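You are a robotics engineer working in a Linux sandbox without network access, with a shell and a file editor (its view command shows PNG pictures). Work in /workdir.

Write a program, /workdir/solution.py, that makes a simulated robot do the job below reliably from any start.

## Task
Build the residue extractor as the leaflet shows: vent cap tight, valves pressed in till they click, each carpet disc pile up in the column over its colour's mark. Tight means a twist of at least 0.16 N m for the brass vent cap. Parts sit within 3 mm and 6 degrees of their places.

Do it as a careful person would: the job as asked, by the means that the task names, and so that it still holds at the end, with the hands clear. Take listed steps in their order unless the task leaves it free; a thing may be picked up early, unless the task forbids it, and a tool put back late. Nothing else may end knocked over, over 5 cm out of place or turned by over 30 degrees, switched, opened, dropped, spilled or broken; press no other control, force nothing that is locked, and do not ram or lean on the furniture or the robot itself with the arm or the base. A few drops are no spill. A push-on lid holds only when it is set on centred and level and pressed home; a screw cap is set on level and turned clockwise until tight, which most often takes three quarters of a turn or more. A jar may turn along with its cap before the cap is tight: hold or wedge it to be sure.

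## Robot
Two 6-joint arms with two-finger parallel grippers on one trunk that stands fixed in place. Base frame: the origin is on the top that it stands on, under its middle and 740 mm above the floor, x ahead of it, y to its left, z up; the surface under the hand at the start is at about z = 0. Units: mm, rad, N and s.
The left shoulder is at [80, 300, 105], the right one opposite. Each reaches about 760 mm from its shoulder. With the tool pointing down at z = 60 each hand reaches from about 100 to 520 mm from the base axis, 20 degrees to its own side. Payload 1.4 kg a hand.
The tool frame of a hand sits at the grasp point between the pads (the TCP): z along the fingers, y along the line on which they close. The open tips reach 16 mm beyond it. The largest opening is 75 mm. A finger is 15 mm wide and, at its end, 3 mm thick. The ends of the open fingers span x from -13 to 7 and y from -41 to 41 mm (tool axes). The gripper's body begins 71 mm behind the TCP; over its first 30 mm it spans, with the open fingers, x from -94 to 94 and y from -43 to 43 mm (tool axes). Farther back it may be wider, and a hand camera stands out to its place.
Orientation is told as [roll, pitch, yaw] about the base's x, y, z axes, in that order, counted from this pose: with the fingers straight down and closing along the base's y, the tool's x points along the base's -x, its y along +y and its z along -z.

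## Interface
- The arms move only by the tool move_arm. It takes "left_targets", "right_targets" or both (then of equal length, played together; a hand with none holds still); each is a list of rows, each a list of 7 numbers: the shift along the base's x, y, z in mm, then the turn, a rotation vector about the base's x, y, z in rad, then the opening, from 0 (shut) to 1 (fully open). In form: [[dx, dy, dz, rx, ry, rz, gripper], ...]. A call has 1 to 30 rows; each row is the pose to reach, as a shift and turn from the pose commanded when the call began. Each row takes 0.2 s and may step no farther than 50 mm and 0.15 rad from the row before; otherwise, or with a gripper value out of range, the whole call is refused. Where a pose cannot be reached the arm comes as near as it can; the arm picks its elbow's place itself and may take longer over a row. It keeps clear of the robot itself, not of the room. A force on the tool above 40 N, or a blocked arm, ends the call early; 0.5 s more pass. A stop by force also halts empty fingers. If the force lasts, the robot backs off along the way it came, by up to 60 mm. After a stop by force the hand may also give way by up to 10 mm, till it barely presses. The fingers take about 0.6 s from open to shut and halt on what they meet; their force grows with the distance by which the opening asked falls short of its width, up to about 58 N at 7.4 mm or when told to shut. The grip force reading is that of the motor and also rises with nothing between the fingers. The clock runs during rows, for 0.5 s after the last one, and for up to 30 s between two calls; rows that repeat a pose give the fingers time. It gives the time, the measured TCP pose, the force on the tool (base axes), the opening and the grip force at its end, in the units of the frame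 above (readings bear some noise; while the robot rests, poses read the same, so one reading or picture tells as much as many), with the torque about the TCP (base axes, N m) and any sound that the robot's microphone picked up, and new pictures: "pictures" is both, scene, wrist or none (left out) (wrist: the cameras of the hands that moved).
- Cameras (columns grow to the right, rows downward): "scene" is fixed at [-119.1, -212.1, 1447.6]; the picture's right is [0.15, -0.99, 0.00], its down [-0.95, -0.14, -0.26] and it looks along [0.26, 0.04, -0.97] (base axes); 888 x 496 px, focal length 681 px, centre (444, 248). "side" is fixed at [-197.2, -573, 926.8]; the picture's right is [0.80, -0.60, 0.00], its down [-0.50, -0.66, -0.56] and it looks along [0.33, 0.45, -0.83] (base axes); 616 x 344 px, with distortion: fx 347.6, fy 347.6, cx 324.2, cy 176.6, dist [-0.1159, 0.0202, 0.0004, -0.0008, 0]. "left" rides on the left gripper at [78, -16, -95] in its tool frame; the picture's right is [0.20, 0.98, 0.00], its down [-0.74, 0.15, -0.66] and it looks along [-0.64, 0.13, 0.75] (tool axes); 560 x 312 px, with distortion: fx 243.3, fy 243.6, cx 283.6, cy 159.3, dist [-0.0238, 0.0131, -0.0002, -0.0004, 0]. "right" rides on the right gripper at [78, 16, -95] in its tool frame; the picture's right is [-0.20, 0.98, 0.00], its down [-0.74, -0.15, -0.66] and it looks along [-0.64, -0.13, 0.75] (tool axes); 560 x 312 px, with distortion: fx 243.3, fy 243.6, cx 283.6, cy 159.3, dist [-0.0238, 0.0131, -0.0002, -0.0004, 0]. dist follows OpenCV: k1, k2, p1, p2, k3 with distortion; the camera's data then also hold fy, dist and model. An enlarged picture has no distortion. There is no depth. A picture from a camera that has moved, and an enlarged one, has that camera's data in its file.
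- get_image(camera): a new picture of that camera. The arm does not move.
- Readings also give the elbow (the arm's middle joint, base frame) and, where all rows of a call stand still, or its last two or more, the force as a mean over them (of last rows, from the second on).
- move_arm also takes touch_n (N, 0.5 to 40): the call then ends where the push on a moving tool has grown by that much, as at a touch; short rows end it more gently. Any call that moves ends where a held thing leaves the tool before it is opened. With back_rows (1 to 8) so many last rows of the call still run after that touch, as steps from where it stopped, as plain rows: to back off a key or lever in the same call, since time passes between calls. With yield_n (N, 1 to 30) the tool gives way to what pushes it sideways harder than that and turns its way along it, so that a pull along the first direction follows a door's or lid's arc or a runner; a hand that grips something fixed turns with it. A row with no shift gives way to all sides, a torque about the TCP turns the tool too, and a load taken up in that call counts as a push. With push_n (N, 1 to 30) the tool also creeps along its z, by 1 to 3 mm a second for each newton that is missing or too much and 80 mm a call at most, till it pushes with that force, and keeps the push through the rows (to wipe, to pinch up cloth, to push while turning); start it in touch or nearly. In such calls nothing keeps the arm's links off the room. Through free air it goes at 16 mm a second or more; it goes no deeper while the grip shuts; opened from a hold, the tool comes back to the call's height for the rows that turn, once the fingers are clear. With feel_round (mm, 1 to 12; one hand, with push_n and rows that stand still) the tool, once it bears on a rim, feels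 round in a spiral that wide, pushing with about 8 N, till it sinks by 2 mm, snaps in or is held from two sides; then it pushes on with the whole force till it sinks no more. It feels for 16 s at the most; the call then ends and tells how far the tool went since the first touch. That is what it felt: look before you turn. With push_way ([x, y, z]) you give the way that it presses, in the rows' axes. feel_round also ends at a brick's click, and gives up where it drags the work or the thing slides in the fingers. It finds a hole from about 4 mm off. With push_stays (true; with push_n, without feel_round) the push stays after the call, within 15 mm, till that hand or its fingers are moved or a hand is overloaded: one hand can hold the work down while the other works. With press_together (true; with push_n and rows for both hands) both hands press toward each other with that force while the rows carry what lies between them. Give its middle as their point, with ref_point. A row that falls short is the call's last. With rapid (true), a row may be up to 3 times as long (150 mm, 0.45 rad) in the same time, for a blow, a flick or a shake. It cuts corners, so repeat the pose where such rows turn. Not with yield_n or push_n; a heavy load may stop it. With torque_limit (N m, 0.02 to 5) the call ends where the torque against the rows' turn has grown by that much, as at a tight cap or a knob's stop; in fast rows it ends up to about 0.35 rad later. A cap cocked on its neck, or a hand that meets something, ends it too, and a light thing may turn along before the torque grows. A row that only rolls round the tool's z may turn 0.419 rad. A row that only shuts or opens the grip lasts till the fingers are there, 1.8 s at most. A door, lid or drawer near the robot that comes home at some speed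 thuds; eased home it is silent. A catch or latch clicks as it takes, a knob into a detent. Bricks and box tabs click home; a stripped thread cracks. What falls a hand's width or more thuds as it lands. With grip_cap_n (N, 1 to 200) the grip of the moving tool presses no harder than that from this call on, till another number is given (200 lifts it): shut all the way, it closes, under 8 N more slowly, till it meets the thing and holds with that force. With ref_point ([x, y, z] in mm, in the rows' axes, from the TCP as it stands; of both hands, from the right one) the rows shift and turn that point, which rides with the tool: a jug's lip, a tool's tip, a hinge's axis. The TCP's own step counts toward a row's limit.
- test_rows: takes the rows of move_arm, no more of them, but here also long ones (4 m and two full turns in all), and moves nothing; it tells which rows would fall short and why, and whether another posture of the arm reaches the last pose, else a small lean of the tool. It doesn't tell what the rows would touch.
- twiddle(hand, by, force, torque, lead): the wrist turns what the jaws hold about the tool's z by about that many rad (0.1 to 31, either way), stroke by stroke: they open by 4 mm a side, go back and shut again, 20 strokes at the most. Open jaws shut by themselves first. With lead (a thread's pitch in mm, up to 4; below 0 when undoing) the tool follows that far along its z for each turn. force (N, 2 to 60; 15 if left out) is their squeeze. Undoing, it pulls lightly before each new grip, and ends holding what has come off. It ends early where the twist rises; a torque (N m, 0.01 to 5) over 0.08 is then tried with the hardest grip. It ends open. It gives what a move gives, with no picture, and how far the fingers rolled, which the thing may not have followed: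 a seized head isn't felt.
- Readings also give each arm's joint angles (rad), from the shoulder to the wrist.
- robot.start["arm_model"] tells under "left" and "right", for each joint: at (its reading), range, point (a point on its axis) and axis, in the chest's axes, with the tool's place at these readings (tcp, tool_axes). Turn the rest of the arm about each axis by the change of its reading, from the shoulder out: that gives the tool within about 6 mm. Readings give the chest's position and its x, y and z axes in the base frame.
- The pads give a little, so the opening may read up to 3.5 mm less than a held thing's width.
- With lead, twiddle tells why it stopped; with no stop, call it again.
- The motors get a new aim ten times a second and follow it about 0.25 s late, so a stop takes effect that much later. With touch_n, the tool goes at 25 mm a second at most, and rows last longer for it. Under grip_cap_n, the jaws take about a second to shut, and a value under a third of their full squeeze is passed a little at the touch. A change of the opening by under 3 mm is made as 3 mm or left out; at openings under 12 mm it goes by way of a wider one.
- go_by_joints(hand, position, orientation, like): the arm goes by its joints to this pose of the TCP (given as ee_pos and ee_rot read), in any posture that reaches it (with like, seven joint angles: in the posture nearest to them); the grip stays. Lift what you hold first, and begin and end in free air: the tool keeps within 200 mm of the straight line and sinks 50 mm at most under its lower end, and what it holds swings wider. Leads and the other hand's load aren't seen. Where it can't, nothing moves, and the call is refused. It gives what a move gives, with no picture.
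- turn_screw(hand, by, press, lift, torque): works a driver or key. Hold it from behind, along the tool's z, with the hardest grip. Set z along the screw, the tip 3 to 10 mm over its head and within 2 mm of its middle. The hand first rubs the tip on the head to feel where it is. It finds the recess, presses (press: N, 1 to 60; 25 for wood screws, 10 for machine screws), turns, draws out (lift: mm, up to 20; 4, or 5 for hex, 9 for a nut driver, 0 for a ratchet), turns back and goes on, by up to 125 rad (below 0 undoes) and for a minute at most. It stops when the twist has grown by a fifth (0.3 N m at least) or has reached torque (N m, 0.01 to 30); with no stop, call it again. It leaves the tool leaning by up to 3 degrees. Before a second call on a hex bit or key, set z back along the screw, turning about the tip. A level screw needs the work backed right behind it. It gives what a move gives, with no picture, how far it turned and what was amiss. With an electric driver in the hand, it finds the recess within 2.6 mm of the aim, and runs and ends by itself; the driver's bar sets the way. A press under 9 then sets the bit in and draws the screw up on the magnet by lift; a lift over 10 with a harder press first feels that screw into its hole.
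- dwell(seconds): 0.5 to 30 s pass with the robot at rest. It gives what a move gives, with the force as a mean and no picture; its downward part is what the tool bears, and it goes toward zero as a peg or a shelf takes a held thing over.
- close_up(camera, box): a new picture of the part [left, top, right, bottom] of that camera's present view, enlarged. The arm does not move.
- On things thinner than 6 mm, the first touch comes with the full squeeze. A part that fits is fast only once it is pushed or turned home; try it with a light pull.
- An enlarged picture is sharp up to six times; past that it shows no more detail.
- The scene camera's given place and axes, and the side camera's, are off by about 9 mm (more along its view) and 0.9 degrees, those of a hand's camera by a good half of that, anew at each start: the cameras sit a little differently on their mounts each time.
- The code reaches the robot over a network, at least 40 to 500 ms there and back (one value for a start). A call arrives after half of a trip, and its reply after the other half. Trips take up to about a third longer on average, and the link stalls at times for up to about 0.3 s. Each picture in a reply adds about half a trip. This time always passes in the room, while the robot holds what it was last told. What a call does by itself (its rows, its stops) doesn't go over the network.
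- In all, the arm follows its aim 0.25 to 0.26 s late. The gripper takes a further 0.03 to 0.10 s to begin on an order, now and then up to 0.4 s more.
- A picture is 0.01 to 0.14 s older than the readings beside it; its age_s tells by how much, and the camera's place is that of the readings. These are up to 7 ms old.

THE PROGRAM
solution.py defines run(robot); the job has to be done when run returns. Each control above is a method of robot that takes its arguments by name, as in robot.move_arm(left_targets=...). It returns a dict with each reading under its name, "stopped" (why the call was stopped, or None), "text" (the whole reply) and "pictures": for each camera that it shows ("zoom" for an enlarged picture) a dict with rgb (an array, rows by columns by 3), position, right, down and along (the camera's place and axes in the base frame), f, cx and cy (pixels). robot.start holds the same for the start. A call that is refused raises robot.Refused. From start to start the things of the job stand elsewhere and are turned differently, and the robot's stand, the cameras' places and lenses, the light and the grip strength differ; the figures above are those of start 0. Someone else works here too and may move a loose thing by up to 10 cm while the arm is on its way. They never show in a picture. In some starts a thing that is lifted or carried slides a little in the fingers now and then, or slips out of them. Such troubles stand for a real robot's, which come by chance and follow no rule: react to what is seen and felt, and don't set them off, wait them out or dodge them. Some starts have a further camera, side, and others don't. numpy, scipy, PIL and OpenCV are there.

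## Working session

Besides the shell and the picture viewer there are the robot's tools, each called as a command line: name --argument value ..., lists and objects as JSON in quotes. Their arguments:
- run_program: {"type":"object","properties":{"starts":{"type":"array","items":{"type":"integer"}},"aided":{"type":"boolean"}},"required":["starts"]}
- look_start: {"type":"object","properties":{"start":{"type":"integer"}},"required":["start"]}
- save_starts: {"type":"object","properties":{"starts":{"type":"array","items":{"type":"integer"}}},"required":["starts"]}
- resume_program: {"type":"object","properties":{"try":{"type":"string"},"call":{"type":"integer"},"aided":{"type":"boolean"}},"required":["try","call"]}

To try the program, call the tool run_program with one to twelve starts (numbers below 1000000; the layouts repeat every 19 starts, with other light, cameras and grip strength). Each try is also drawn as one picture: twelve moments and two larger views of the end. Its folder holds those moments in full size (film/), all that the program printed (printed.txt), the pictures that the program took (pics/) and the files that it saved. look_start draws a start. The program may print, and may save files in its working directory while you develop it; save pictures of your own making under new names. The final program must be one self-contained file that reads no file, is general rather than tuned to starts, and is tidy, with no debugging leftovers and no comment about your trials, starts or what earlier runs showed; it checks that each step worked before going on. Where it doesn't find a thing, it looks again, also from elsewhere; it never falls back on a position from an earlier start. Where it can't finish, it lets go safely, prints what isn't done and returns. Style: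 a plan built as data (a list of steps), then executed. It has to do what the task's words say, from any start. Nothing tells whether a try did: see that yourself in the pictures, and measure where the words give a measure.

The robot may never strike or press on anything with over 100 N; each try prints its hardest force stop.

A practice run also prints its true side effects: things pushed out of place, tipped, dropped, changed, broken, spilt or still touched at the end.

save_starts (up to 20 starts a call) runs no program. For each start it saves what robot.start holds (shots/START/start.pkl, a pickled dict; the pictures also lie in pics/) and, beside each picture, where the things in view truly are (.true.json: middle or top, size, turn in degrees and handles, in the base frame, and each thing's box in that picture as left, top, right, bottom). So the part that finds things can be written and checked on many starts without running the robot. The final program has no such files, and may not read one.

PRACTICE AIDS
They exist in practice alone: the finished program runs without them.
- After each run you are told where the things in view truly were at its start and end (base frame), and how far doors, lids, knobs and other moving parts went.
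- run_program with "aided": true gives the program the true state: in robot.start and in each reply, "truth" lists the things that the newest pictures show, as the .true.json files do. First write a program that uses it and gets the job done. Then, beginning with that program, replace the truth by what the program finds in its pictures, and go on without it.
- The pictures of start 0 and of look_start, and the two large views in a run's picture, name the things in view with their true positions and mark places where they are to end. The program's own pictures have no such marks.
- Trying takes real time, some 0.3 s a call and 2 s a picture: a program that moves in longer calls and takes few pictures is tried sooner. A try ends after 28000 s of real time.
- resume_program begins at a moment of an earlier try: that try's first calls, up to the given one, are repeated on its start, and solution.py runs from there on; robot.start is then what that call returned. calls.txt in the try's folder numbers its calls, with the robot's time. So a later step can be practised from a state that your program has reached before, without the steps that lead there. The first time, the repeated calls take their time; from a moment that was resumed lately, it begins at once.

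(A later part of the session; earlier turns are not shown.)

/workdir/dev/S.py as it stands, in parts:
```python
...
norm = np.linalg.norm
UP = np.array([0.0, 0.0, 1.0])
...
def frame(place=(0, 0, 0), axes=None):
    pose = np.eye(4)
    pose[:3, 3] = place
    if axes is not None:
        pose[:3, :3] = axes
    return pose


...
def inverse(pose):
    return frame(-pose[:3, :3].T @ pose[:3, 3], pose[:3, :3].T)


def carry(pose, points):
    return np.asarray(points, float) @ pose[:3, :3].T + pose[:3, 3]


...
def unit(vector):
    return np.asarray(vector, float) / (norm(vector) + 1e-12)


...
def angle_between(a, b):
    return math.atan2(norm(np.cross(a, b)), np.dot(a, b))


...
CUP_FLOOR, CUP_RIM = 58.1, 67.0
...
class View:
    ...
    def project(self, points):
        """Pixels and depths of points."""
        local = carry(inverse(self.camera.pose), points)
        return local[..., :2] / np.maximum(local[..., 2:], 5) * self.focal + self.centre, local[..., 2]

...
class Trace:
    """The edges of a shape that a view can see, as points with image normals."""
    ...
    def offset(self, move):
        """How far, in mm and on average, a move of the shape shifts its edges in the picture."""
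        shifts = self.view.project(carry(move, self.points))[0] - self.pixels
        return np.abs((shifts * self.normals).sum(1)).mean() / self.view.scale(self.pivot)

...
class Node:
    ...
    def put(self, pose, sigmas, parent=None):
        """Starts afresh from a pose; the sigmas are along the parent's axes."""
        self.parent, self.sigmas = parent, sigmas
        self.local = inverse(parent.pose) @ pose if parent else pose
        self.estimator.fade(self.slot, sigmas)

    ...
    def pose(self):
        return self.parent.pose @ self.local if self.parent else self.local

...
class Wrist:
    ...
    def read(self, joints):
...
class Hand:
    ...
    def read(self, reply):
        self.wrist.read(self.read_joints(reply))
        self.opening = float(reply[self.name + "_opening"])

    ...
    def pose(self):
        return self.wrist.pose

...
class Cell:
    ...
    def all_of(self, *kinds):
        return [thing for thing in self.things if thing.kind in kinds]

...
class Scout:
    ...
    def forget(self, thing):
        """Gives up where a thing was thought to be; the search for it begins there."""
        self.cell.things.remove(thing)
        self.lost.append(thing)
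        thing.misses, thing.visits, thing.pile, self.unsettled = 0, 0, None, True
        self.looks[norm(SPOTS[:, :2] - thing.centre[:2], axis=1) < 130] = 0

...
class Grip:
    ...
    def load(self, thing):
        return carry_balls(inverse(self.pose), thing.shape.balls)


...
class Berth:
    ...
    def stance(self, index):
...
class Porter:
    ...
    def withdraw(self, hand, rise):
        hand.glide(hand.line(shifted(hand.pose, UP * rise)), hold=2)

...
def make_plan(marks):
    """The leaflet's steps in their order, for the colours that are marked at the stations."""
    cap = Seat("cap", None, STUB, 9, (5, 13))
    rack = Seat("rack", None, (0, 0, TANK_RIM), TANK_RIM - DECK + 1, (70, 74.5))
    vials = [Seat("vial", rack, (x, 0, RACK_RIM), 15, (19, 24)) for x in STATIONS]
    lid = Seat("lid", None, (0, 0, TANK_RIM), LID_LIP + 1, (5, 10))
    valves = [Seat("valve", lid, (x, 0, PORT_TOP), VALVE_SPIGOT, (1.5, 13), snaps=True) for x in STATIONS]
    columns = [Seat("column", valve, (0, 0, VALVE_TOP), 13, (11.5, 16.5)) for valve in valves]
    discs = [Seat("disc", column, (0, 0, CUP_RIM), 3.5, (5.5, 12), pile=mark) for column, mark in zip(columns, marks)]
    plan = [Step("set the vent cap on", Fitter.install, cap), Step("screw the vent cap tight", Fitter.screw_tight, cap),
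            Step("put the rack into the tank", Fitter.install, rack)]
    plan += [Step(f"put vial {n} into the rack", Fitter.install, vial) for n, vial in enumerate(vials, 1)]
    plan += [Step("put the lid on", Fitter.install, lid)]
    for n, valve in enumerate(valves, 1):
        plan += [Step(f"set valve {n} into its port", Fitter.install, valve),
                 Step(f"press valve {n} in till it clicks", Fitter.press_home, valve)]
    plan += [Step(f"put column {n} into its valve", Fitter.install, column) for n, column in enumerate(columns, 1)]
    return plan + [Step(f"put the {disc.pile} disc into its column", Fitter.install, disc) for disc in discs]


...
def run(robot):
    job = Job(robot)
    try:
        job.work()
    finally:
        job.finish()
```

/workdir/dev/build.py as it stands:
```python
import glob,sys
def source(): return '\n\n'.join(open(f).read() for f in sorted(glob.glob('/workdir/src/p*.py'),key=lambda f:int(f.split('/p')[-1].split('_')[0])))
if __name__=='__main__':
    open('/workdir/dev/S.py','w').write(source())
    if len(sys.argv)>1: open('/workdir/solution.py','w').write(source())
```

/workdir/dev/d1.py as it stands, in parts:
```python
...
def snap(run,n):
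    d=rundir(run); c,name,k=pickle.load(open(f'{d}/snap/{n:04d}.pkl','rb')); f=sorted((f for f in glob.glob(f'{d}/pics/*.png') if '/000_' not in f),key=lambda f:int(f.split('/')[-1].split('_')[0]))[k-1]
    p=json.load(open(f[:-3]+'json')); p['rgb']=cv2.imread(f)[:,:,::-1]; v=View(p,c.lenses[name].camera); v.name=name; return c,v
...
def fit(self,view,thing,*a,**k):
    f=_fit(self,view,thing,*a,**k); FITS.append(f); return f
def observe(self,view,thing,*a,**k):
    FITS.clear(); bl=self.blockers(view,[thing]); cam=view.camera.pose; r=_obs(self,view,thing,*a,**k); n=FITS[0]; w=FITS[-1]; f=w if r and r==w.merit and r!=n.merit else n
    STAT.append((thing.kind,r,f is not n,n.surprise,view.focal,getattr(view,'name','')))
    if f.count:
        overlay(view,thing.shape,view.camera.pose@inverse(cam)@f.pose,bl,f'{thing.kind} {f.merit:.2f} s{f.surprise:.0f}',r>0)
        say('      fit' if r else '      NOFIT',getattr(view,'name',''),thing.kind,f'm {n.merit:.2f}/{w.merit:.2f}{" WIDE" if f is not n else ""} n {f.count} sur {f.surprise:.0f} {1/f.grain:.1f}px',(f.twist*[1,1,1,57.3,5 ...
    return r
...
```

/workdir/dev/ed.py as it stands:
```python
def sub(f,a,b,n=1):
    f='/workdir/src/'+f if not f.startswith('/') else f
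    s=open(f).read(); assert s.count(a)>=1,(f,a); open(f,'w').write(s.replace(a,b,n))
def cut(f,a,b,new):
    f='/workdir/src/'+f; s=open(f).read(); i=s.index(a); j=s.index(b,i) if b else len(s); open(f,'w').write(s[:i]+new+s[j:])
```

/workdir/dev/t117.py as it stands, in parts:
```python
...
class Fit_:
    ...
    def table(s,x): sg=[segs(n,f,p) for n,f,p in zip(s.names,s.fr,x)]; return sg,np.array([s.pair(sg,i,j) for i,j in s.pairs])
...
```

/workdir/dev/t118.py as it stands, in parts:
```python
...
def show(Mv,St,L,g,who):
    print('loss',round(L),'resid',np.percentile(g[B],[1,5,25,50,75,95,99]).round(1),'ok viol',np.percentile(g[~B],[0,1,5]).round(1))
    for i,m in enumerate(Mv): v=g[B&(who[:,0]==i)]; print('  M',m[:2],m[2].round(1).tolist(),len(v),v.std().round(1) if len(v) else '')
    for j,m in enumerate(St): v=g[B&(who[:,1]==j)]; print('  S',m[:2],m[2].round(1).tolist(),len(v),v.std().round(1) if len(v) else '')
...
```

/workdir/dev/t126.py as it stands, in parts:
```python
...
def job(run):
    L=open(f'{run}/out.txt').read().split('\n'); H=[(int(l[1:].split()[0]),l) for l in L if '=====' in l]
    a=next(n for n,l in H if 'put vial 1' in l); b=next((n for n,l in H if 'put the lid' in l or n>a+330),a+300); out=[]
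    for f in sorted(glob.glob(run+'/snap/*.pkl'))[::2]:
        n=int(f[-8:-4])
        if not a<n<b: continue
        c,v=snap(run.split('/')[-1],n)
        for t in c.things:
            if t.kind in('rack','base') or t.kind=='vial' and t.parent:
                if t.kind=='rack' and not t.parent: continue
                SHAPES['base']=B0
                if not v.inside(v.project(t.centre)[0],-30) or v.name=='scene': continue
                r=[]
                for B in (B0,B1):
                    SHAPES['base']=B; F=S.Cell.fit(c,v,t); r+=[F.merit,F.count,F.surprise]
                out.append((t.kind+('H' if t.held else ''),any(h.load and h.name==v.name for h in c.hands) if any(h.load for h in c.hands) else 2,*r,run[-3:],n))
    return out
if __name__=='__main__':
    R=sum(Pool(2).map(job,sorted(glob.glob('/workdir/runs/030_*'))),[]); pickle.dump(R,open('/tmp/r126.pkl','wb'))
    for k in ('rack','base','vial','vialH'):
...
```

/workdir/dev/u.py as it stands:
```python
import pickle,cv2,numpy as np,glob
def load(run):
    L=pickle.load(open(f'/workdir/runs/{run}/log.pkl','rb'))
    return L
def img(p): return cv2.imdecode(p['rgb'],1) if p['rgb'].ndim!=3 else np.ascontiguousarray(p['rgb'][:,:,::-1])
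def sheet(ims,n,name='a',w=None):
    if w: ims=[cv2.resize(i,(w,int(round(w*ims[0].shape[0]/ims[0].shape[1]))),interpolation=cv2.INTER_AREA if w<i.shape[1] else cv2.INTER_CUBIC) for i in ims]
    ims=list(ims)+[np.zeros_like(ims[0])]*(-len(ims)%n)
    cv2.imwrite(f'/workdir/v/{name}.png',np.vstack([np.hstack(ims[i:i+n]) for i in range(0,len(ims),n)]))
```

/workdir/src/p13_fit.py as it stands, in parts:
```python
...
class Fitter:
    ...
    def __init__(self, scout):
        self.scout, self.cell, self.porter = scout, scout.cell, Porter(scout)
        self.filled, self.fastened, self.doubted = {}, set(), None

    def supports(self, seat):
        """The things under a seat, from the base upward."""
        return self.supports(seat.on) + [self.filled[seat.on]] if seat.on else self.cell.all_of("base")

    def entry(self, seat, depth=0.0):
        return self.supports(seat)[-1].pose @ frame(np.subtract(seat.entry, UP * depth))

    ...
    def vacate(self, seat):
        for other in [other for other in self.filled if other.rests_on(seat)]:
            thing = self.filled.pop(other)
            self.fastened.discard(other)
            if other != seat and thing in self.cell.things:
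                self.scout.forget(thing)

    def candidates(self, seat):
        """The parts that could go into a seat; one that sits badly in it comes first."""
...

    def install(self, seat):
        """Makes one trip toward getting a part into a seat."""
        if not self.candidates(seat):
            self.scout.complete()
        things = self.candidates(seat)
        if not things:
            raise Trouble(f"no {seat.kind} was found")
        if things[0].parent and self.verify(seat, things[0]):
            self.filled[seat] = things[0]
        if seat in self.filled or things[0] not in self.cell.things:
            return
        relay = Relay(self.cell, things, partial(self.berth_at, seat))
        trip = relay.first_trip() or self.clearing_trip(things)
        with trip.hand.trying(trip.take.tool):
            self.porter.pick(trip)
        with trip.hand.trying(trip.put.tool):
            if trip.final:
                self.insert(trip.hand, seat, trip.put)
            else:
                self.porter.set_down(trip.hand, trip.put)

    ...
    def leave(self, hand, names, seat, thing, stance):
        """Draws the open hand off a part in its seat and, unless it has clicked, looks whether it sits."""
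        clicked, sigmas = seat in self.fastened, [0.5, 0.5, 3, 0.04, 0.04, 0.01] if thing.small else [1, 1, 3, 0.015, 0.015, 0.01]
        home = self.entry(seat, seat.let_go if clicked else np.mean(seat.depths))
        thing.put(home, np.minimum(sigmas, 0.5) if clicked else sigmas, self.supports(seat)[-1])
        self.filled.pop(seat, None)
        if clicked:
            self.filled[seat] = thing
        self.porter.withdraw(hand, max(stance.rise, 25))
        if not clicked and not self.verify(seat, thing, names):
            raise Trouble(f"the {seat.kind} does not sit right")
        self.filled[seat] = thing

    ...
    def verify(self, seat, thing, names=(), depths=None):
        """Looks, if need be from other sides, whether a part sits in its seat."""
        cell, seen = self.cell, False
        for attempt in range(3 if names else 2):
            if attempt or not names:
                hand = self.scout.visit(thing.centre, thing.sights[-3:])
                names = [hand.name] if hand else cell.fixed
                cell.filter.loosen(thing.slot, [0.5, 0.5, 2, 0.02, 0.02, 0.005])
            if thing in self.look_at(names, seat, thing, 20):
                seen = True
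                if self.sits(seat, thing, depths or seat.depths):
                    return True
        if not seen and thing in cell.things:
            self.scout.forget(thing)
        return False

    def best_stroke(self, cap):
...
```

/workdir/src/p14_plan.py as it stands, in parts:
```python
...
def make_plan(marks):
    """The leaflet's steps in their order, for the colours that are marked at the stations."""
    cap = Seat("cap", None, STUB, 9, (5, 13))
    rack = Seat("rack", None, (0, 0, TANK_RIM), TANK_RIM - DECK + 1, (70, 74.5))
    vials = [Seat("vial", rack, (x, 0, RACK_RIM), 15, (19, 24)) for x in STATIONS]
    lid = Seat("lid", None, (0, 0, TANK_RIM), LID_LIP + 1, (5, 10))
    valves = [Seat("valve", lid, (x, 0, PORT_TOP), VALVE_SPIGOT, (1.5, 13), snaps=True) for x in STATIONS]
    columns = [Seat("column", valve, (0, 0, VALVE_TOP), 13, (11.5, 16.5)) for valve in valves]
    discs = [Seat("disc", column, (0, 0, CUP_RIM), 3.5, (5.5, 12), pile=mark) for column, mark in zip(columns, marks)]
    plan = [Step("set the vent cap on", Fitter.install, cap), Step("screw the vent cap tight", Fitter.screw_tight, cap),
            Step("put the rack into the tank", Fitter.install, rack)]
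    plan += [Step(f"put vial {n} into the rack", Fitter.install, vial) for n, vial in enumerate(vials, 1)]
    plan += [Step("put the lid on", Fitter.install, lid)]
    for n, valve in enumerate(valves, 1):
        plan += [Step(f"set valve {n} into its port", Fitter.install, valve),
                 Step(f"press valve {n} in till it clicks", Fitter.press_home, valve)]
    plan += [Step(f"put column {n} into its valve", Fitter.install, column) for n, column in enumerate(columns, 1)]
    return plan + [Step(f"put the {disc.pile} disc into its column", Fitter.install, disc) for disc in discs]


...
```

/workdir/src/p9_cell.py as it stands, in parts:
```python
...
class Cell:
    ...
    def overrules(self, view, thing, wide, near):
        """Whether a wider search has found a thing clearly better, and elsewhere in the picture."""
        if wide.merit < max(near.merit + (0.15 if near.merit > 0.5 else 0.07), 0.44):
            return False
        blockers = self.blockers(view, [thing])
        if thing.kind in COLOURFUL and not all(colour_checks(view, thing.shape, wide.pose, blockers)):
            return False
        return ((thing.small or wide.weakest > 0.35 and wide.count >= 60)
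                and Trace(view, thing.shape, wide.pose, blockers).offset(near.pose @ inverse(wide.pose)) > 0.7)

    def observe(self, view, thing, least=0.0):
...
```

View /workdir/v/a.png

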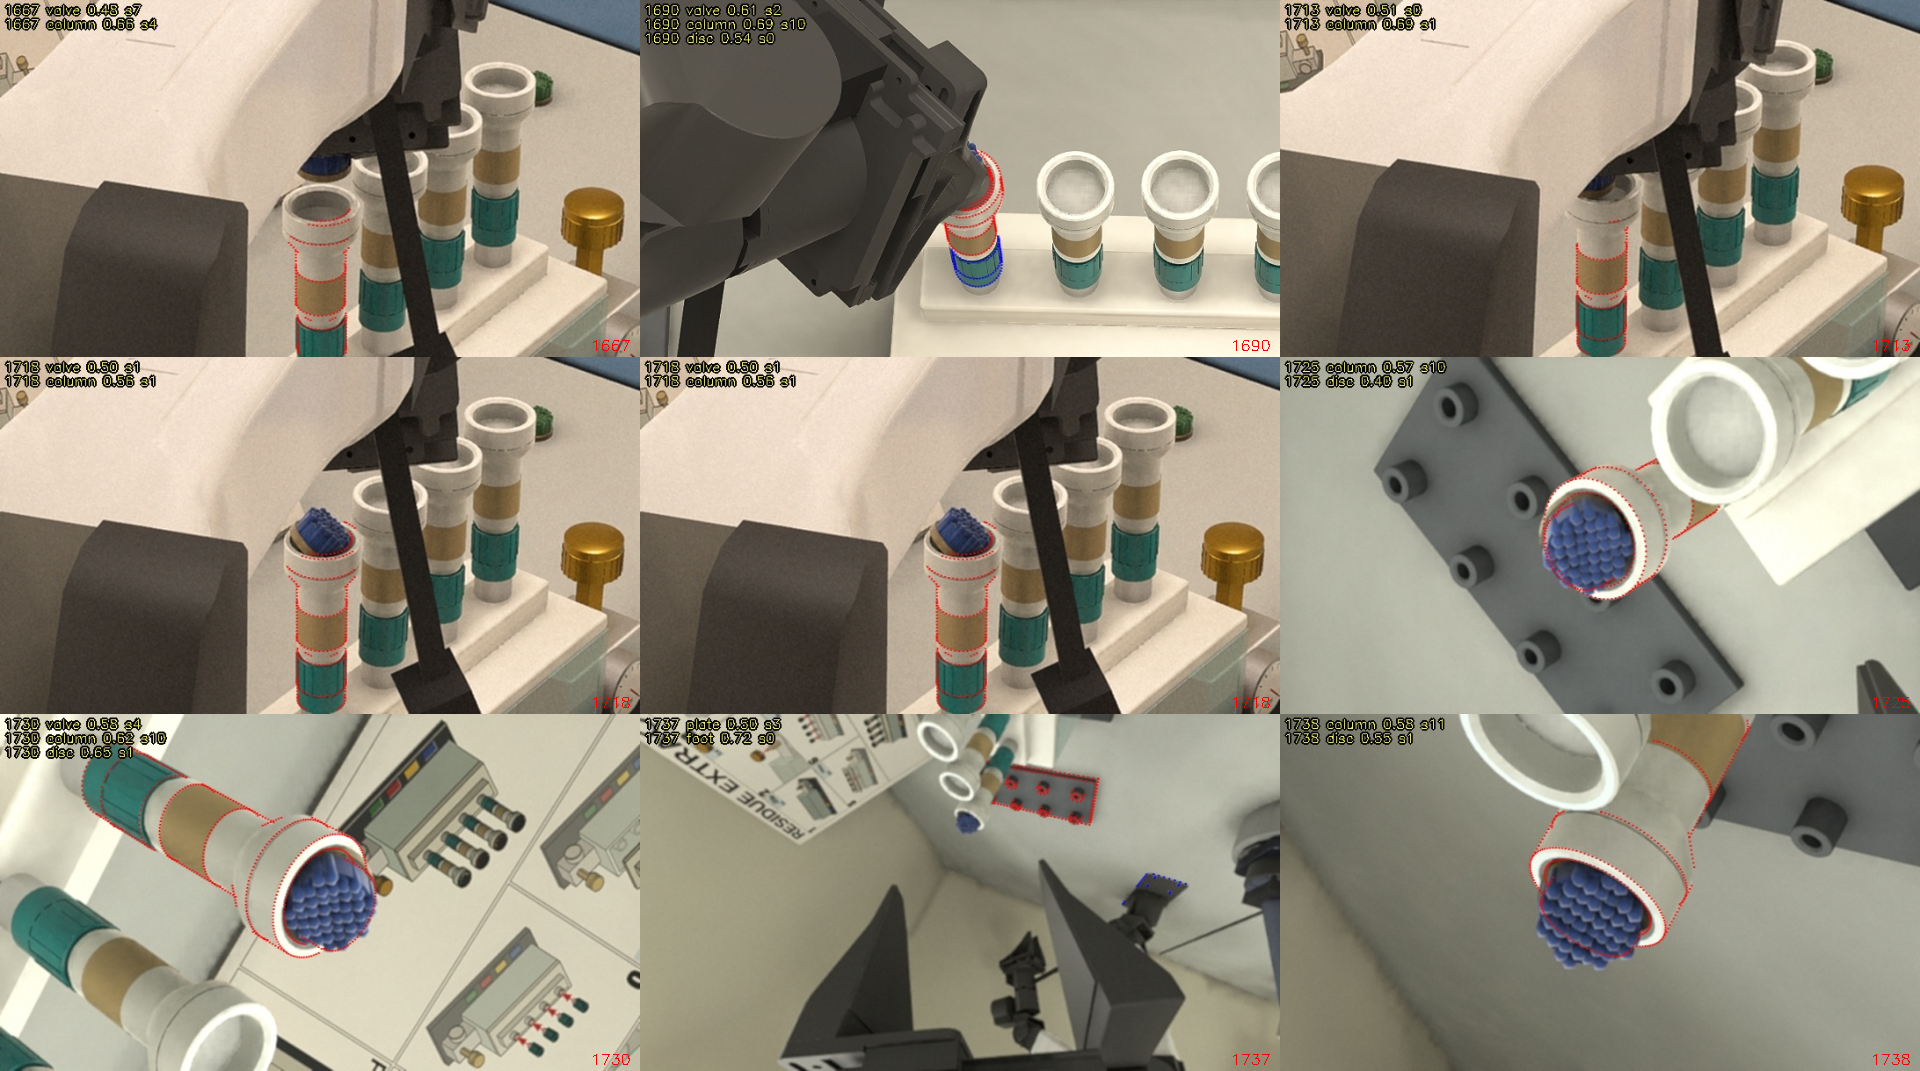

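```bash
cd /workdir/dev; cat > t127.py <<'E'
from d1 import *
import re,sys
from multiprocessing import Pool
def job(run):
    L=open(f'{run}/out.txt').read().split('\n'); out=[]; name=run.split('/')[-1]
    if not any('put the blue disc' in l and '=====' in l for l in L): return out
    a=next(int(l[1:].split()[0]) for l in L if '=====' in l and ' disc into' in l)
    logd=[l for l in L if 'placing disc' in l]
    for f in sorted(glob.glob(run+'/snap/*.pkl')):
        n=int(f[-8:-4])
        if n<a: continue
        c,nm,k=pickle.load(open(f,'rb'))
        if any(h.load for h in c.hands) or nm in('scene','side'): continue
        D=[t for t in c.all_of('disc') if t.parent]
        if not D: continue
        c,v=snap(name,n); D=[t for t in c.all_of('disc') if t.parent]
        if v.focal<400: continue
        t=min(D,key=lambda t:norm(v.project(t.centre)[0]-v.size/2))
        if norm(v.project(t.centre)[0]-v.size/2)>120: continue
        col=t.parent; S._obs(c,v,col) if hasattr(S,'_obs') else c.observe(v,col)
        row=[]
        for sig in ([.5,.5,3,.04,.04,.01],[1,1,3,.25,.25,.01]):
            t.put(col.pose@frame((0,0,CUP_RIM-8.75)),sig,col); F=c.fit(v,t); loc=inverse(col.pose)@F.pose
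            row+=[F.merit,CUP_RIM-carry(loc,(0,0,6))[2]+6,math.degrees(angle_between(loc[:3,2],UP))]
        dip=math.degrees(math.asin(unit(v.eye-t.centre)[2]))
        out.append((name[-3:],n,round(dip),*np.round(row,2).tolist()))
    return out
if __name__=='__main__':
    import d1; d1.say=lambda *a:None
    R=sum(Pool(2).map(job,sorted(glob.glob('/workdir/runs/030_*')+glob.glob('/workdir/runs/029_*'))),[])
    for r in R: print(*r)
E
timeout 550 python t127.py | grep -v "fit\|FIT"; grep -h -B1 "verify <Seat> disc" ../runs/030_*/out.txt ../runs/029_*/out.txt | grep placing | awk '{print $10}' | sort -n | tr '\n' ' '
```

```text
275 1236 40 0.55 8.98 0.47 0.59 8.77 5.27
275 1237 25 0.63 9.73 0.92 0.73 9.29 5.87
275 1339 36 0.6 9.0 0.59 0.62 8.77 4.89
275 1340 24 0.52 9.75 0.23 0.69 9.8 3.51
275 1416 41 0.6 9.02 1.18 0.68 8.53 9.38
275 1417 25 0.41 8.97 0.32 0.58 8.94 4.94
275 1451 40 0.56 8.99 0.98 0.68 8.55 8.07
275 1452 24 0.56 9.32 0.54 0.56 9.07 3.54
277 1893 45 0.67 9.05 0.95 0.77 8.5 8.98
277 1894 24 0.4 9.73 0.13 0.55 9.67 4.41
277 1951 41 0.55 8.83 0.59 0.57 8.74 8.97
277 1952 24 0.71 9.82 0.7 0.77 9.67 2.93
277 2079 43 0.64 9.18 0.83 0.7 8.79 6.66
277 2080 24 0.72 9.77 1.62 0.8 9.29 7.57
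277 2177 44 0.33 7.95 0.82 0.46 8.41 15.08
277 2178 24 0.49 9.18 0.8 0.52 6.82 18.29
266 1164 43 0.58 9.31 1.17 0.7 8.89 7.9
266 1165 24 0.8 10.01 1.27 0.85 9.53 6.84
266 1219 30 0.68 9.21 1.36 0.79 8.63 8.22
266 1220 24 0.69 8.81 0.53 0.7 8.6 3.39
266 1257 43 0.53 8.87 0.55 0.52 8.33 10.98
266 1258 24 0.55 9.68 0.21 0.61 9.85 2.77
266 1293 44 0.51 9.38 0.64 0.66 8.85 15.25
266 1294 24 0.56 9.72 0.11 0.65 9.8 8.31
270 1350 42 0.53 9.12 0.83 0.57 8.92 7.02
270 1351 24 0.62 9.87 0.54 0.61 9.63 3.36
270 1387 42 0.47 8.22 0.55 0.56 8.43 9.48
270 1388 24 0.64 9.86 0.3 0.65 9.67 2.62
270 1430 41 0.54 7.9 1.36 0.6 7.65 8.93
270 1431 25 0.66 9.66 0.24 0.62 9.51 2.0
270 1468 41 0.44 9.08 0.7 0.59 8.28 12.8
270 1469 24 0.49 8.55 1.01 0.6 8.92 15.43
273 1277 34 0.56 9.45 1.15 0.62 9.16 5.71
273 1278 36 0.61 9.67 0.66 0.67 9.26 9.56
273 1320 42 0.59 8.56 0.66 0.65 8.08 6.35
273 1321 25 0.64 9.16 0.26 0.64 8.91 2.74
273 1365 43 0.67 8.96 0.71 0.74 8.61 6.12
273 1366 25 0.6 9.28 0.23 0.61 9.18 1.57
273 1426 43 0.46 9.16 1.14 0.64 8.25 15.29
273 1427 24 0.53 9.68 0.63 0.68 9.56 5.61
276 1716 14 0.11 3.24 0.79 0.23 5.2 16.62
276 1725 50 0.4 6.03 0.61 0.58 5.07 28.0
276 1730 38 0.64 4.66 0.56 0.69 5.08 8.42
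276 1738 26 0.56 6.15 1.01 0.58 4.16 13.63
276 1783 37 0.61 9.48 1.31 0.63 8.81 9.29
276 1784 25 0.5 9.48 0.63 0.65 9.41 4.41
276 1912 38 0.55 9.31 0.76 0.62 8.69 9.95
276 1913 25 0.55 9.89 0.52 0.62 9.91 2.94
276 1953 40 0.37 9.18 0.69 0.47 8.37 14.79
276 1954 25 0.73 9.34 0.58 0.73 9.3 1.76
278 1746 45 0.55 8.69 0.62 0.61 8.1 10.31
278 1747 25 0.54 10.37 0.25 0.58 10.47 1.91
278 1786 41 0.72 9.67 0.65 0.77 9.29 6.03
278 1787 25 0.55 9.29 0.26 0.62 9.31 2.08
278 1831 43 0.66 8.91 1.21 0.72 8.33 9.59
278 1832 24 0.54 9.27 0.76 0.61 9.15 4.02
278 1986 29 0.46 9.38 0.35 0.51 9.36 1.71
278 1987 27 0.39 9.74 0.39 0.53 10.16 5.77
279 1492 85 0.84 4.55 0.23 0.83 6.17 4.05
279 1493 36 0.42 9.8 0.63 0.46 9.54 5.96
279 1534 42 0.51 8.38 0.18 0.55 8.35 10.39
279 1535 24 0.77 9.29 0.5 0.77 9.03 3.76
279 1584 41 0.56 8.88 0.91 0.63 8.21 13.11
279 1585 24 0.62 9.19 0.46 0.66 9.1 1.79
279 1638 40 0.54 9.48 0.55 0.6 9.15 5.36
279 1639 24 0.6 9.09 0.45 0.62 8.87 3.24
280 2294 40 0.52 9.33 0.45 0.52 9.16 4.38
280 2295 24 0.67 9.9 0.25 0.68 9.76 1.6
280 2337 39 0.56 9.03 0.96 0.62 8.84 6.25
280 2338 24 0.7 9.61 0.55 0.69 9.45 2.4
280 2373 42 0.63 9.28 0.74 0.62 8.83 7.81
280 2374 24 0.55 9.86 0.51 0.66 9.56 5.98
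281 1110 36 0.46 8.89 0.84 0.52 8.59 8.7
281 1111 24 0.58 9.58 0.46 0.55 9.41 2.83
281 1158 43 0.6 8.62 0.71 0.67 8.58 6.48
281 1159 25 0.68 9.33 0.86 0.68 8.89 5.84
281 1192 43 0.55 8.74 0.8 0.57 8.55 13.59
281 1193 24 0.64 9.3 0.56 0.61 9.08 3.14
281 1248 43 0.53 9.08 0.96 0.68 8.91 10.43
281 1249 24 0.51 9.55 0.39 0.67 9.53 6.18
282 996 87 0.69 4.32 2.3 0.81 7.21 12.28
282 997 24 0.65 9.58 1.58 0.75 9.27 6.63
282 1038 44 0.64 9.46 1.54 0.68 8.92 8.04
282 1039 25 0.55 9.03 0.78 0.65 8.81 5.27
282 2374 43 0.52 8.99 0.58 0.6 8.74 9.86
282 2375 25 0.59 10.38 0.39 0.6 10.42 0.97
283 1318 30 0.46 9.26 0.37 0.52 9.1 5.86
283 1319 24 0.54 10.24 0.36 0.57 10.15 2.61
283 1360 43 0.54 9.47 0.34 0.62 9.31 6.63
283 1361 24 0.47 10.08 0.65 0.51 10.19 1.89
283 1412 42 0.65 9.48 1.23 0.69 8.91 10.03
283 1413 25 0.46 9.61 1.03 0.5 9.41 4.87
284 1443 42 0.65 9.28 0.34 0.65 8.87 3.84
284 1444 25 0.56 9.99 0.55 0.62 10.03 2.71
284 1505 43 0.64 8.92 0.57 0.69 8.61 5.92
284 1506 25 0.65 9.08 0.54 0.61 8.85 3.24
284 1580 44 0.54 9.17 0.47 0.54 8.81 6.89
284 1581 24 0.63 9.36 0.42 0.66 9.17 2.5
284 1618 44 0.58 9.29 1.26 0.67 8.76 11.36
284 1619 25 0.59 9.77 0.63 0.58 9.55 3.06
4.71 6.22 8.61 8.84 8.97 9.07 9.10 9.11 9.19 9.19 9.21 9.22 9.24 9.26 9.27 9.29 9.31 9.34 9.35 9.37 9.37 9.39 9.39 9.43 9.44 9.45 9.48 9.48 9.50 9.55 9.57 9.58 9.58 9.58 9.64 9.65 9.66 9.67 9.67 9.67 9.68 9.70 9.72 9.73 9.77 9.81 9.82 9.83 9.85 9.87 
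```

```bash
cd /workdir/dev; python - <<'E'
from ed import sub, cut
sub('p9_cell.py','''        if wide.merit < max(near.merit + (0.15 if near.merit > 0.5 else 0.07), 0.44):
            return False
''','''        if (wide.merit < max(near.merit + (0.15 if near.merit > 0.5 else 0.07), 0.44)
                or thing.held and thing.small and not view.camera.parent):
            return False
''')
sub('p9_cell.py','''        return ((thing.small or wide.weakest > 0.35 and wide.count >= 60)
                and Trace(view, thing.shape, wide.pose, blockers).offset(near.pose @ inverse(wide.pose)) > 0.7)
''','''        apart = Trace(view, thing.shape, wide.pose, blockers).offset(near.pose @ inverse(wide.pose))
        return ((thing.small or wide.weakest > 0.35 and wide.count >= 60)
                and (apart > 0.7 or near.merit < 0.4 < wide.merit - 0.2))
''')
sub('p14_plan.py','3.5, (5.5, 12), pile=mark','3.5, (7.4, 11), pile=mark')
sub('p13_fit.py','''        self.filled, self.fastened, self.doubted = {}, set(), None
''','''        self.filled, self.fastened, self.strays, self.doubted = {}, set(), {}, None
''')
sub('p13_fit.py','''        """Makes one trip toward getting a part into a seat."""
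        if not self.candidates(seat):
''','''        """Makes one trip toward getting a part into a seat."""
        self.recall(seat)
        if not self.candidates(seat):
''')
sub('p13_fit.py','''    def install(self, seat):
''','''    def recall(self, seat):
        """Supposes a part to be in its seat after all, if it was lost sight of there and is not on the table."""
        thing = self.strays.pop(seat, None)
        if thing in self.scout.lost:
            self.scout.lost.remove(thing)
            self.cell.things.append(thing)
            self.suppose(seat, thing, np.mean(seat.depths))

    def suppose(self, seat, thing, depth, play=math.inf):
        sigmas = [0.5, 0.5, 3, 0.04, 0.04, 0.01] if thing.small else [1, 1, 3, 0.015, 0.015, 0.01]
        thing.put(self.entry(seat, depth), np.minimum(sigmas, play), self.supports(seat)[-1])

    def lose(self, seat, thing):
        if thing in self.cell.things:
            self.scout.forget(thing)
            self.strays[seat] = thing

    def install(self, seat):
''')
sub('p13_fit.py','''            if other != seat and thing in self.cell.things:
                self.scout.forget(thing)
''','''            if other != seat:
                self.lose(other, thing)
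''')
cut('p13_fit.py','''        clicked, sigmas = seat in self.fastened''','''        self.porter.withdraw(hand, max(stance.rise, 25))''','''        clicked = seat in self.fastened
        if clicked:
            self.suppose(seat, thing, seat.let_go, 0.5)
            self.filled[seat] = thing
        else:
            self.suppose(seat, thing, np.mean(seat.depths))
            self.filled.pop(seat, None)
''')
sub('p13_fit.py','''        """Looks, if need be from other sides, whether a part sits in its seat."""
        cell, seen = self.cell, False
''','''        """Looks, if need be from other sides, whether a part sits in its seat.
        One that has sat there and cannot come out is trusted if it does not show."""
        cell, seen = self.cell, False
        firm = seat in self.filled and (not thing.small or seat.snaps and seat in self.fastened)
''')
sub('p13_fit.py','''        if not seen and thing in cell.things:
            self.scout.forget(thing)
        return False
''','''        if not seen and not firm:
            self.lose(seat, thing)
        return firm and not seen
''')
E
python build.py; sed -n 244,326p ../runs/030_start269/out.txt | cut -c1-150 | grep -v "leaflet\|plate\|strip\|foot\| base " | tail -42; grep -B12 "straight line" ../runs/030_start278/out.txt | cut -c1-170
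```

```text
[179 345s]       group 3 m 0.55 n 431 sur 5 [-1.5  2.6 -1.7  0.2  0.1  0.8]
[179 345s]       fit left lid m 0.46/0.33 n 406 sur 4 0.9px [-0.2  0.6 -1.4 -0.2  0.2  0.4]
[180 345s]       fit scene rack m 0.72/0.73 n 251 sur 2 0.5px [-0.2 -0.5  0.1  0.   0.  -0.3]
[180 345s]       fit scene lid m 0.68/0.68 n 229 sur 2 0.5px [ 0.4 -0.5 -0.1  0.   0.  -0. ]
[181 345s]       group 7 m 0.56 n 377 sur 2 [-0.7  1.7  2.1 -0.1 -0.3  0.5]
[181 345s]       fit side rack m 0.50/0.22 n 147 sur 1 0.3px [-0.4  1.2  0.  -0.   0.   0.1]
[181 345s]       fit side lid m 0.64/0.66 n 115 sur 2 0.3px [ 1.8 -0.1  1.1 -0.2 -0.   0.2]
[181 345s]   watchers [left scene side] [ 0.04 -0.22  0.97]
[184 345s]       fit left cap m 0.58/0.59 n 136 sur 1 3.3px [ 0.9 -1.9 -1.2 -0.4 -0.3  0. ]
[184 345s]       fit scene cap m 0.50/0.53 n 100 sur 4 2.9px [-0.5 -0.9  0.1 -1.1 -0.3 -0. ]
[184 345s]     placing cap aside 5.06 lean 1.56 depth -14.25 seen [cap base]
[192 361s]     steer [  3.3   3.9 -11.3] [ 1.   0.8 -0. ] -> [-0.2 -0.6  0.4] in 8
[195 361s]       fit left cap m 0.58/0.54 n 206 sur 1 5.3px [-0.1  0.2  0.1  0.2 -0.2 -0. ]
[195 361s]       fit scene cap m 0.50/0.54 n 73 sur 1 2.9px [-0.4 -0.6 -0.1 -0.5 -0.3 -0.1]
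[195 361s]     placing cap aside 1.01 lean 1.31 depth -3.42 seen [cap base]
[201 370s]     steer [-0.8 -0.6 -0.4] [-0.5  1.2 -0. ] -> [-0.1 -0.  -0.9] in 6
[204 370s]       fit left cap m 0.58/0.52 n 208 sur 3 5.2px [-0.1  0.1  0.1 -0.9 -0.5 -0. ]
[204 370s]       fit scene cap m 0.44/0.48 n 96 sur 1 2.9px [-0.5 -0.4  0.  -0.4 -0.  -0.1]
[204 370s]     placing cap aside 0.48 lean 1.17 depth -5.09 seen [cap base]
[210 381s]     steer [-0.1  0.5 -2.1] [ 0.6  0.7 -0. ] -> [ 0.  -0.1  0.8] in 6
[213 381s]       fit left cap m 0.56/0.49 n 206 sur 3 5.4px [-0.2  0.2  0.1 -0.5 -0.5  0. ]
[213 381s]       NOFIT scene cap m 0.40/0.49 n 96 sur 1 2.9px [-0.2 -0.7 -0.2 -0.3 -0.1 -0. ]
[213 381s]     placing cap aside 0.59 lean 1.01 depth -2.66 seen [cap base]
[214 384s]     dip 11.40 got 12.02 in 1
[217 384s]       fit left cap m 0.52/0.47 n 210 sur 1 5.4px [-0.2  0.2 -0.1 -1.3 -0.4 -0. ]
[217 384s]       NOFIT scene cap m 0.36/0.52 n 70 sur 2 2.8px [-0.3 -1.3 -0.6 -0.3 -0.2 -0.1]
[217 384s]     placing cap aside 1.19 lean 1.18 depth 6.16 seen [cap base]
[217 384s]   enter left [left scene side] <Seat> -> True
[219 389s]   TROUBLE the left arm cannot keep to a straight line
[219 389s] ===== set the vent cap on cpu 96.87
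[219 389s]   recover 0
[220 390s]   back_off left
[221 391s]   back_off right
[224 400s]   visit [ 284.63 -255.14   91.96] [[  59.91 -299.02 1290.45] [-83.04 102.27  34.93] [-82.77 101.73  36.91]]
[226 405s]   face right <(5, 3)> <function> -> True
[226 405s]   inspect right
[227 405s]       fit right lid m 0.64/0.65 n 317 sur 4 0.7px [-1.4 -2.3 -2.3 -0.3  0.3  0.1]
[228 405s]       fit right cap m 0.53/0.50 n 265 sur 4 4.4px [ 0.1 -1.4  1.7  0.3  1.  -0. ]
[228 405s]     placing cap aside 0.94 lean 0.95 depth 6.50 seen [cap base]
[228 405s]   verify <Seat> cap@[284,-257,94] -> True
[228 405s] ===== screw the vent cap tight cpu 97.47
[232 416s]       fit right lid m 0.63/0.65 n 297 sur 2 1.3px [-1.1 -2.8 -0.3 -0.2  0.1 -0.3]
[642 872s]       fit scene base m 0.70/0.75 n 135 sur 1 3.0px [-0.  0.  0.  0. -0.  0.]
[642 872s]       fit side base m 0.69/0.71 n 247 sur 2 2.1px [ 0.5  0.6 -0.7 -0.   0.  -0. ]
[642 872s]       fit side cap m 0.41/0.42 n 59 sur 0 2.4px [-0.2  0.1  0.1  0.  -0.  -0. ]
[642 872s]     placing cap aside 1.21 lean 0.48 depth -4.25 seen [base cap]
[644 877s]     dip 13.92 got 12.43 in 2
[647 877s]       fit left base m 0.83/0.85 n 325 sur 2 10.5px [ 0.6 -0.7 -0.7  0.1 -0.2  0.1]
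[647 877s]       fit left cap m 0.48/0.49 n 206 sur 1 5.2px [ 0.  -0.1  0.3 -0.7 -0.6  0.1]
[647 877s]       fit scene base m 0.67/0.76 n 137 sur 1 3.0px [-0.   0.   0.   0.  -0.   0.1]
[647 877s]       fit side base m 0.70/0.72 n 247 sur 1 2.1px [ 0.2  0.3 -0.3 -0.   0.1 -0. ]
[647 877s]       fit side cap m 0.58/0.60 n 63 sur 1 2.3px [-0.7 -0.1 -0.2 -0.2 -0.2 -0.2]
[647 877s]     placing cap aside 0.61 lean 0.32 depth 6.53 seen [base cap]
[647 877s]   enter left [left scene side] <Seat> -> True
[649 881s]   TROUBLE the left arm cannot keep to a straight line
```

```bash
cd /workdir; cat dev/wrapper.py; cat dev/build.py; cat dev/d2.py; wc -l src/*
```

```text
import sys; sys.path.insert(0,'/workdir/dev')
import d2
d2.S.MOST_TROUBLES=14; d2.trimmed((),3400,6)
def run(robot): d2.go(robot)
import glob,sys
def source(): return '\n\n'.join(open(f).read() for f in sorted(glob.glob('/workdir/src/p*.py'),key=lambda f:int(f.split('/p')[-1].split('_')[0])))
if __name__=='__main__':
    open('/workdir/dev/S.py','w').write(source())
    if len(sys.argv)>1: open('/workdir/solution.py','w').write(source())
from d1 import *
import d1
traced(S.Scout,'recheck','complete','doubt'); traced(S.Scout,'read_marks',result=True)
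traced(S.Porter,'set_down','set_aside','back_off','write_off','recover')
traced(S.Fitter,'insert','clearing_trip'); traced(S.Fitter,'enter','verify',result=True)
def wrap(cls,name):
    def deco(g):
        fn=getattr(cls,name); setattr(cls,name,functools.wraps(fn)(lambda *a,**k:g(fn,*a,**k)))
    return deco
_st=S.Fitter.stroke
def stroke(h,p): r=_st(h,p); say('  stroke',len(p),r); return r
S.Fitter.stroke=staticmethod(stroke)
@wrap(S.Fitter,'watchers')
def _(fn,self,h,seat,st,sights): r=fn(self,h,seat,st,sights); say('  watchers',r,sights[-1]); return r
@wrap(S.Hand,'dip')
def _(fn,self,a): q=self.joints; n=d1.TAP.n; fn(self,a); say('    dip',a*1000,'got',(self.joints-q)[1]*1000,'in',d1.TAP.n-n)
@wrap(S.Cell,'miscounted')
def _(fn,self,v,t,m): r=fn(self,v,t,m); r and say('  MISCOUNTED',t); return r
def deg(v): return np.degrees(v).round(1)
@wrap(S.Porter,'pick')
def _(fn,self,t):
    say('  PICK',t.hand,t.thing,'final' if t.final else 'to '+fmt(t.put.part),'lean',round(math.degrees(t.grip.lean)),'h',t.grip.point[2],'cost',t.take.cost,t.put.cost); return fn(self,t)
@wrap(S.Porter,'pinch')
def _(fn,self,h,t,g,sq):
    try: return fn(self,h,t,g,sq)
    finally: say('    pinch',h.opening,'of',g.width,'F',d1.TAP.last.get(h.name+'_finger_force'))
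@wrap(S.Hand,'steer')
def _(fn,self,miss,scales,*a):
    e=miss()[1]; n=d1.TAP.n; r=fn(self,miss,scales,*a); f=miss()[1]; say('    steer',e[:3].round(1),deg(e[3:]),'->',f[:3].round(1),'in',d1.TAP.n-n); return r
@wrap(S.Fitter,'look_at')
def _(fn,self,names,seat,t,*a):
    r=fn(self,names,seat,t,*a); a_,l,d=self.placing(seat,t); say('    placing',t.kind,'aside',a_,'lean',math.degrees(l),'depth',d,'seen',[x.kind for x in r]); return r
@wrap(S.Fitter,'bear_down')
def _(fn,self,h,t):
    p=h.pose; r=fn(self,h,t); say('    pushed',(h.pose-p)[:3,3],self.cell.sounds); return r
@wrap(S.Job,'advance')
def _(fn,self):
    T=d1.TAP; os.makedirs('cp',exist_ok=True)
    if self.plan:
        pickle.dump(self,open(f'cp/{T.n:04d}.pkl','wb'))
        if 'cmp' not in T.__dict__: T.cmp=1; say('missing',self.scout.missing()); compare(self.cell,start_number())
        say('=====',next((s.title for s in self.open_steps()),'END'),'cpu',time.process_time())
        if STOP(self): return False
    try:
        if not self.plan:
            if self.untidy: self.fitter.porter.recover(self.untidy-1); self.untidy=0
            self.scout.survey(); self.plan=make_plan(self.scout.read_marks()); return True
        return fn(self)
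    except Trouble as e: say('  TROUBLE',str(e)); raise
STOP=lambda job:False
def go(robot,resume=None,finish=True):
    tap=Tap(robot)
    try:
        if resume: job=pickle.load(open(resume,'rb')); job.cell.robot=tap; tap.cmp=1
        else: job=Job(tap)
        try: job.work()
        finally:
            if finish: job.finish()
    except Exception: say(traceback.format_exc()); print(traceback.format_exc()[-300:])
    finally: tap.dump()
def trimmed(skip=(),tmax=1e9,tries=5):
    global STOP
    def stop(job):
        job.plan=[s for s in job.plan if s.seat.kind not in skip]
        for s in job.open_steps()[:1]:
            if job.tries.get(s,0)>=tries:
                say('  SKIPPING',s.title); print('SKIP',s.title); job.plan=[p for p in job.plan if not p.seat.rests_on(s.seat)]
        return d1.TAP.t>tmax
    STOP=stop
   318 src/p10_scout.py
   329 src/p11_carry.py
   167 src/p12_work.py
   390 src/p13_fit.py
    91 src/p14_plan.py
   184 src/p1_geometry.py
   219 src/p2_shapes.py
   127 src/p3_parts.py
   390 src/p4_vision.py
   110 src/p5_body.py
   142 src/p6_search.py
   260 src/p7_hand.py
   127 src/p8_planner.py
   249 src/p9_cell.py
  3103 total
```

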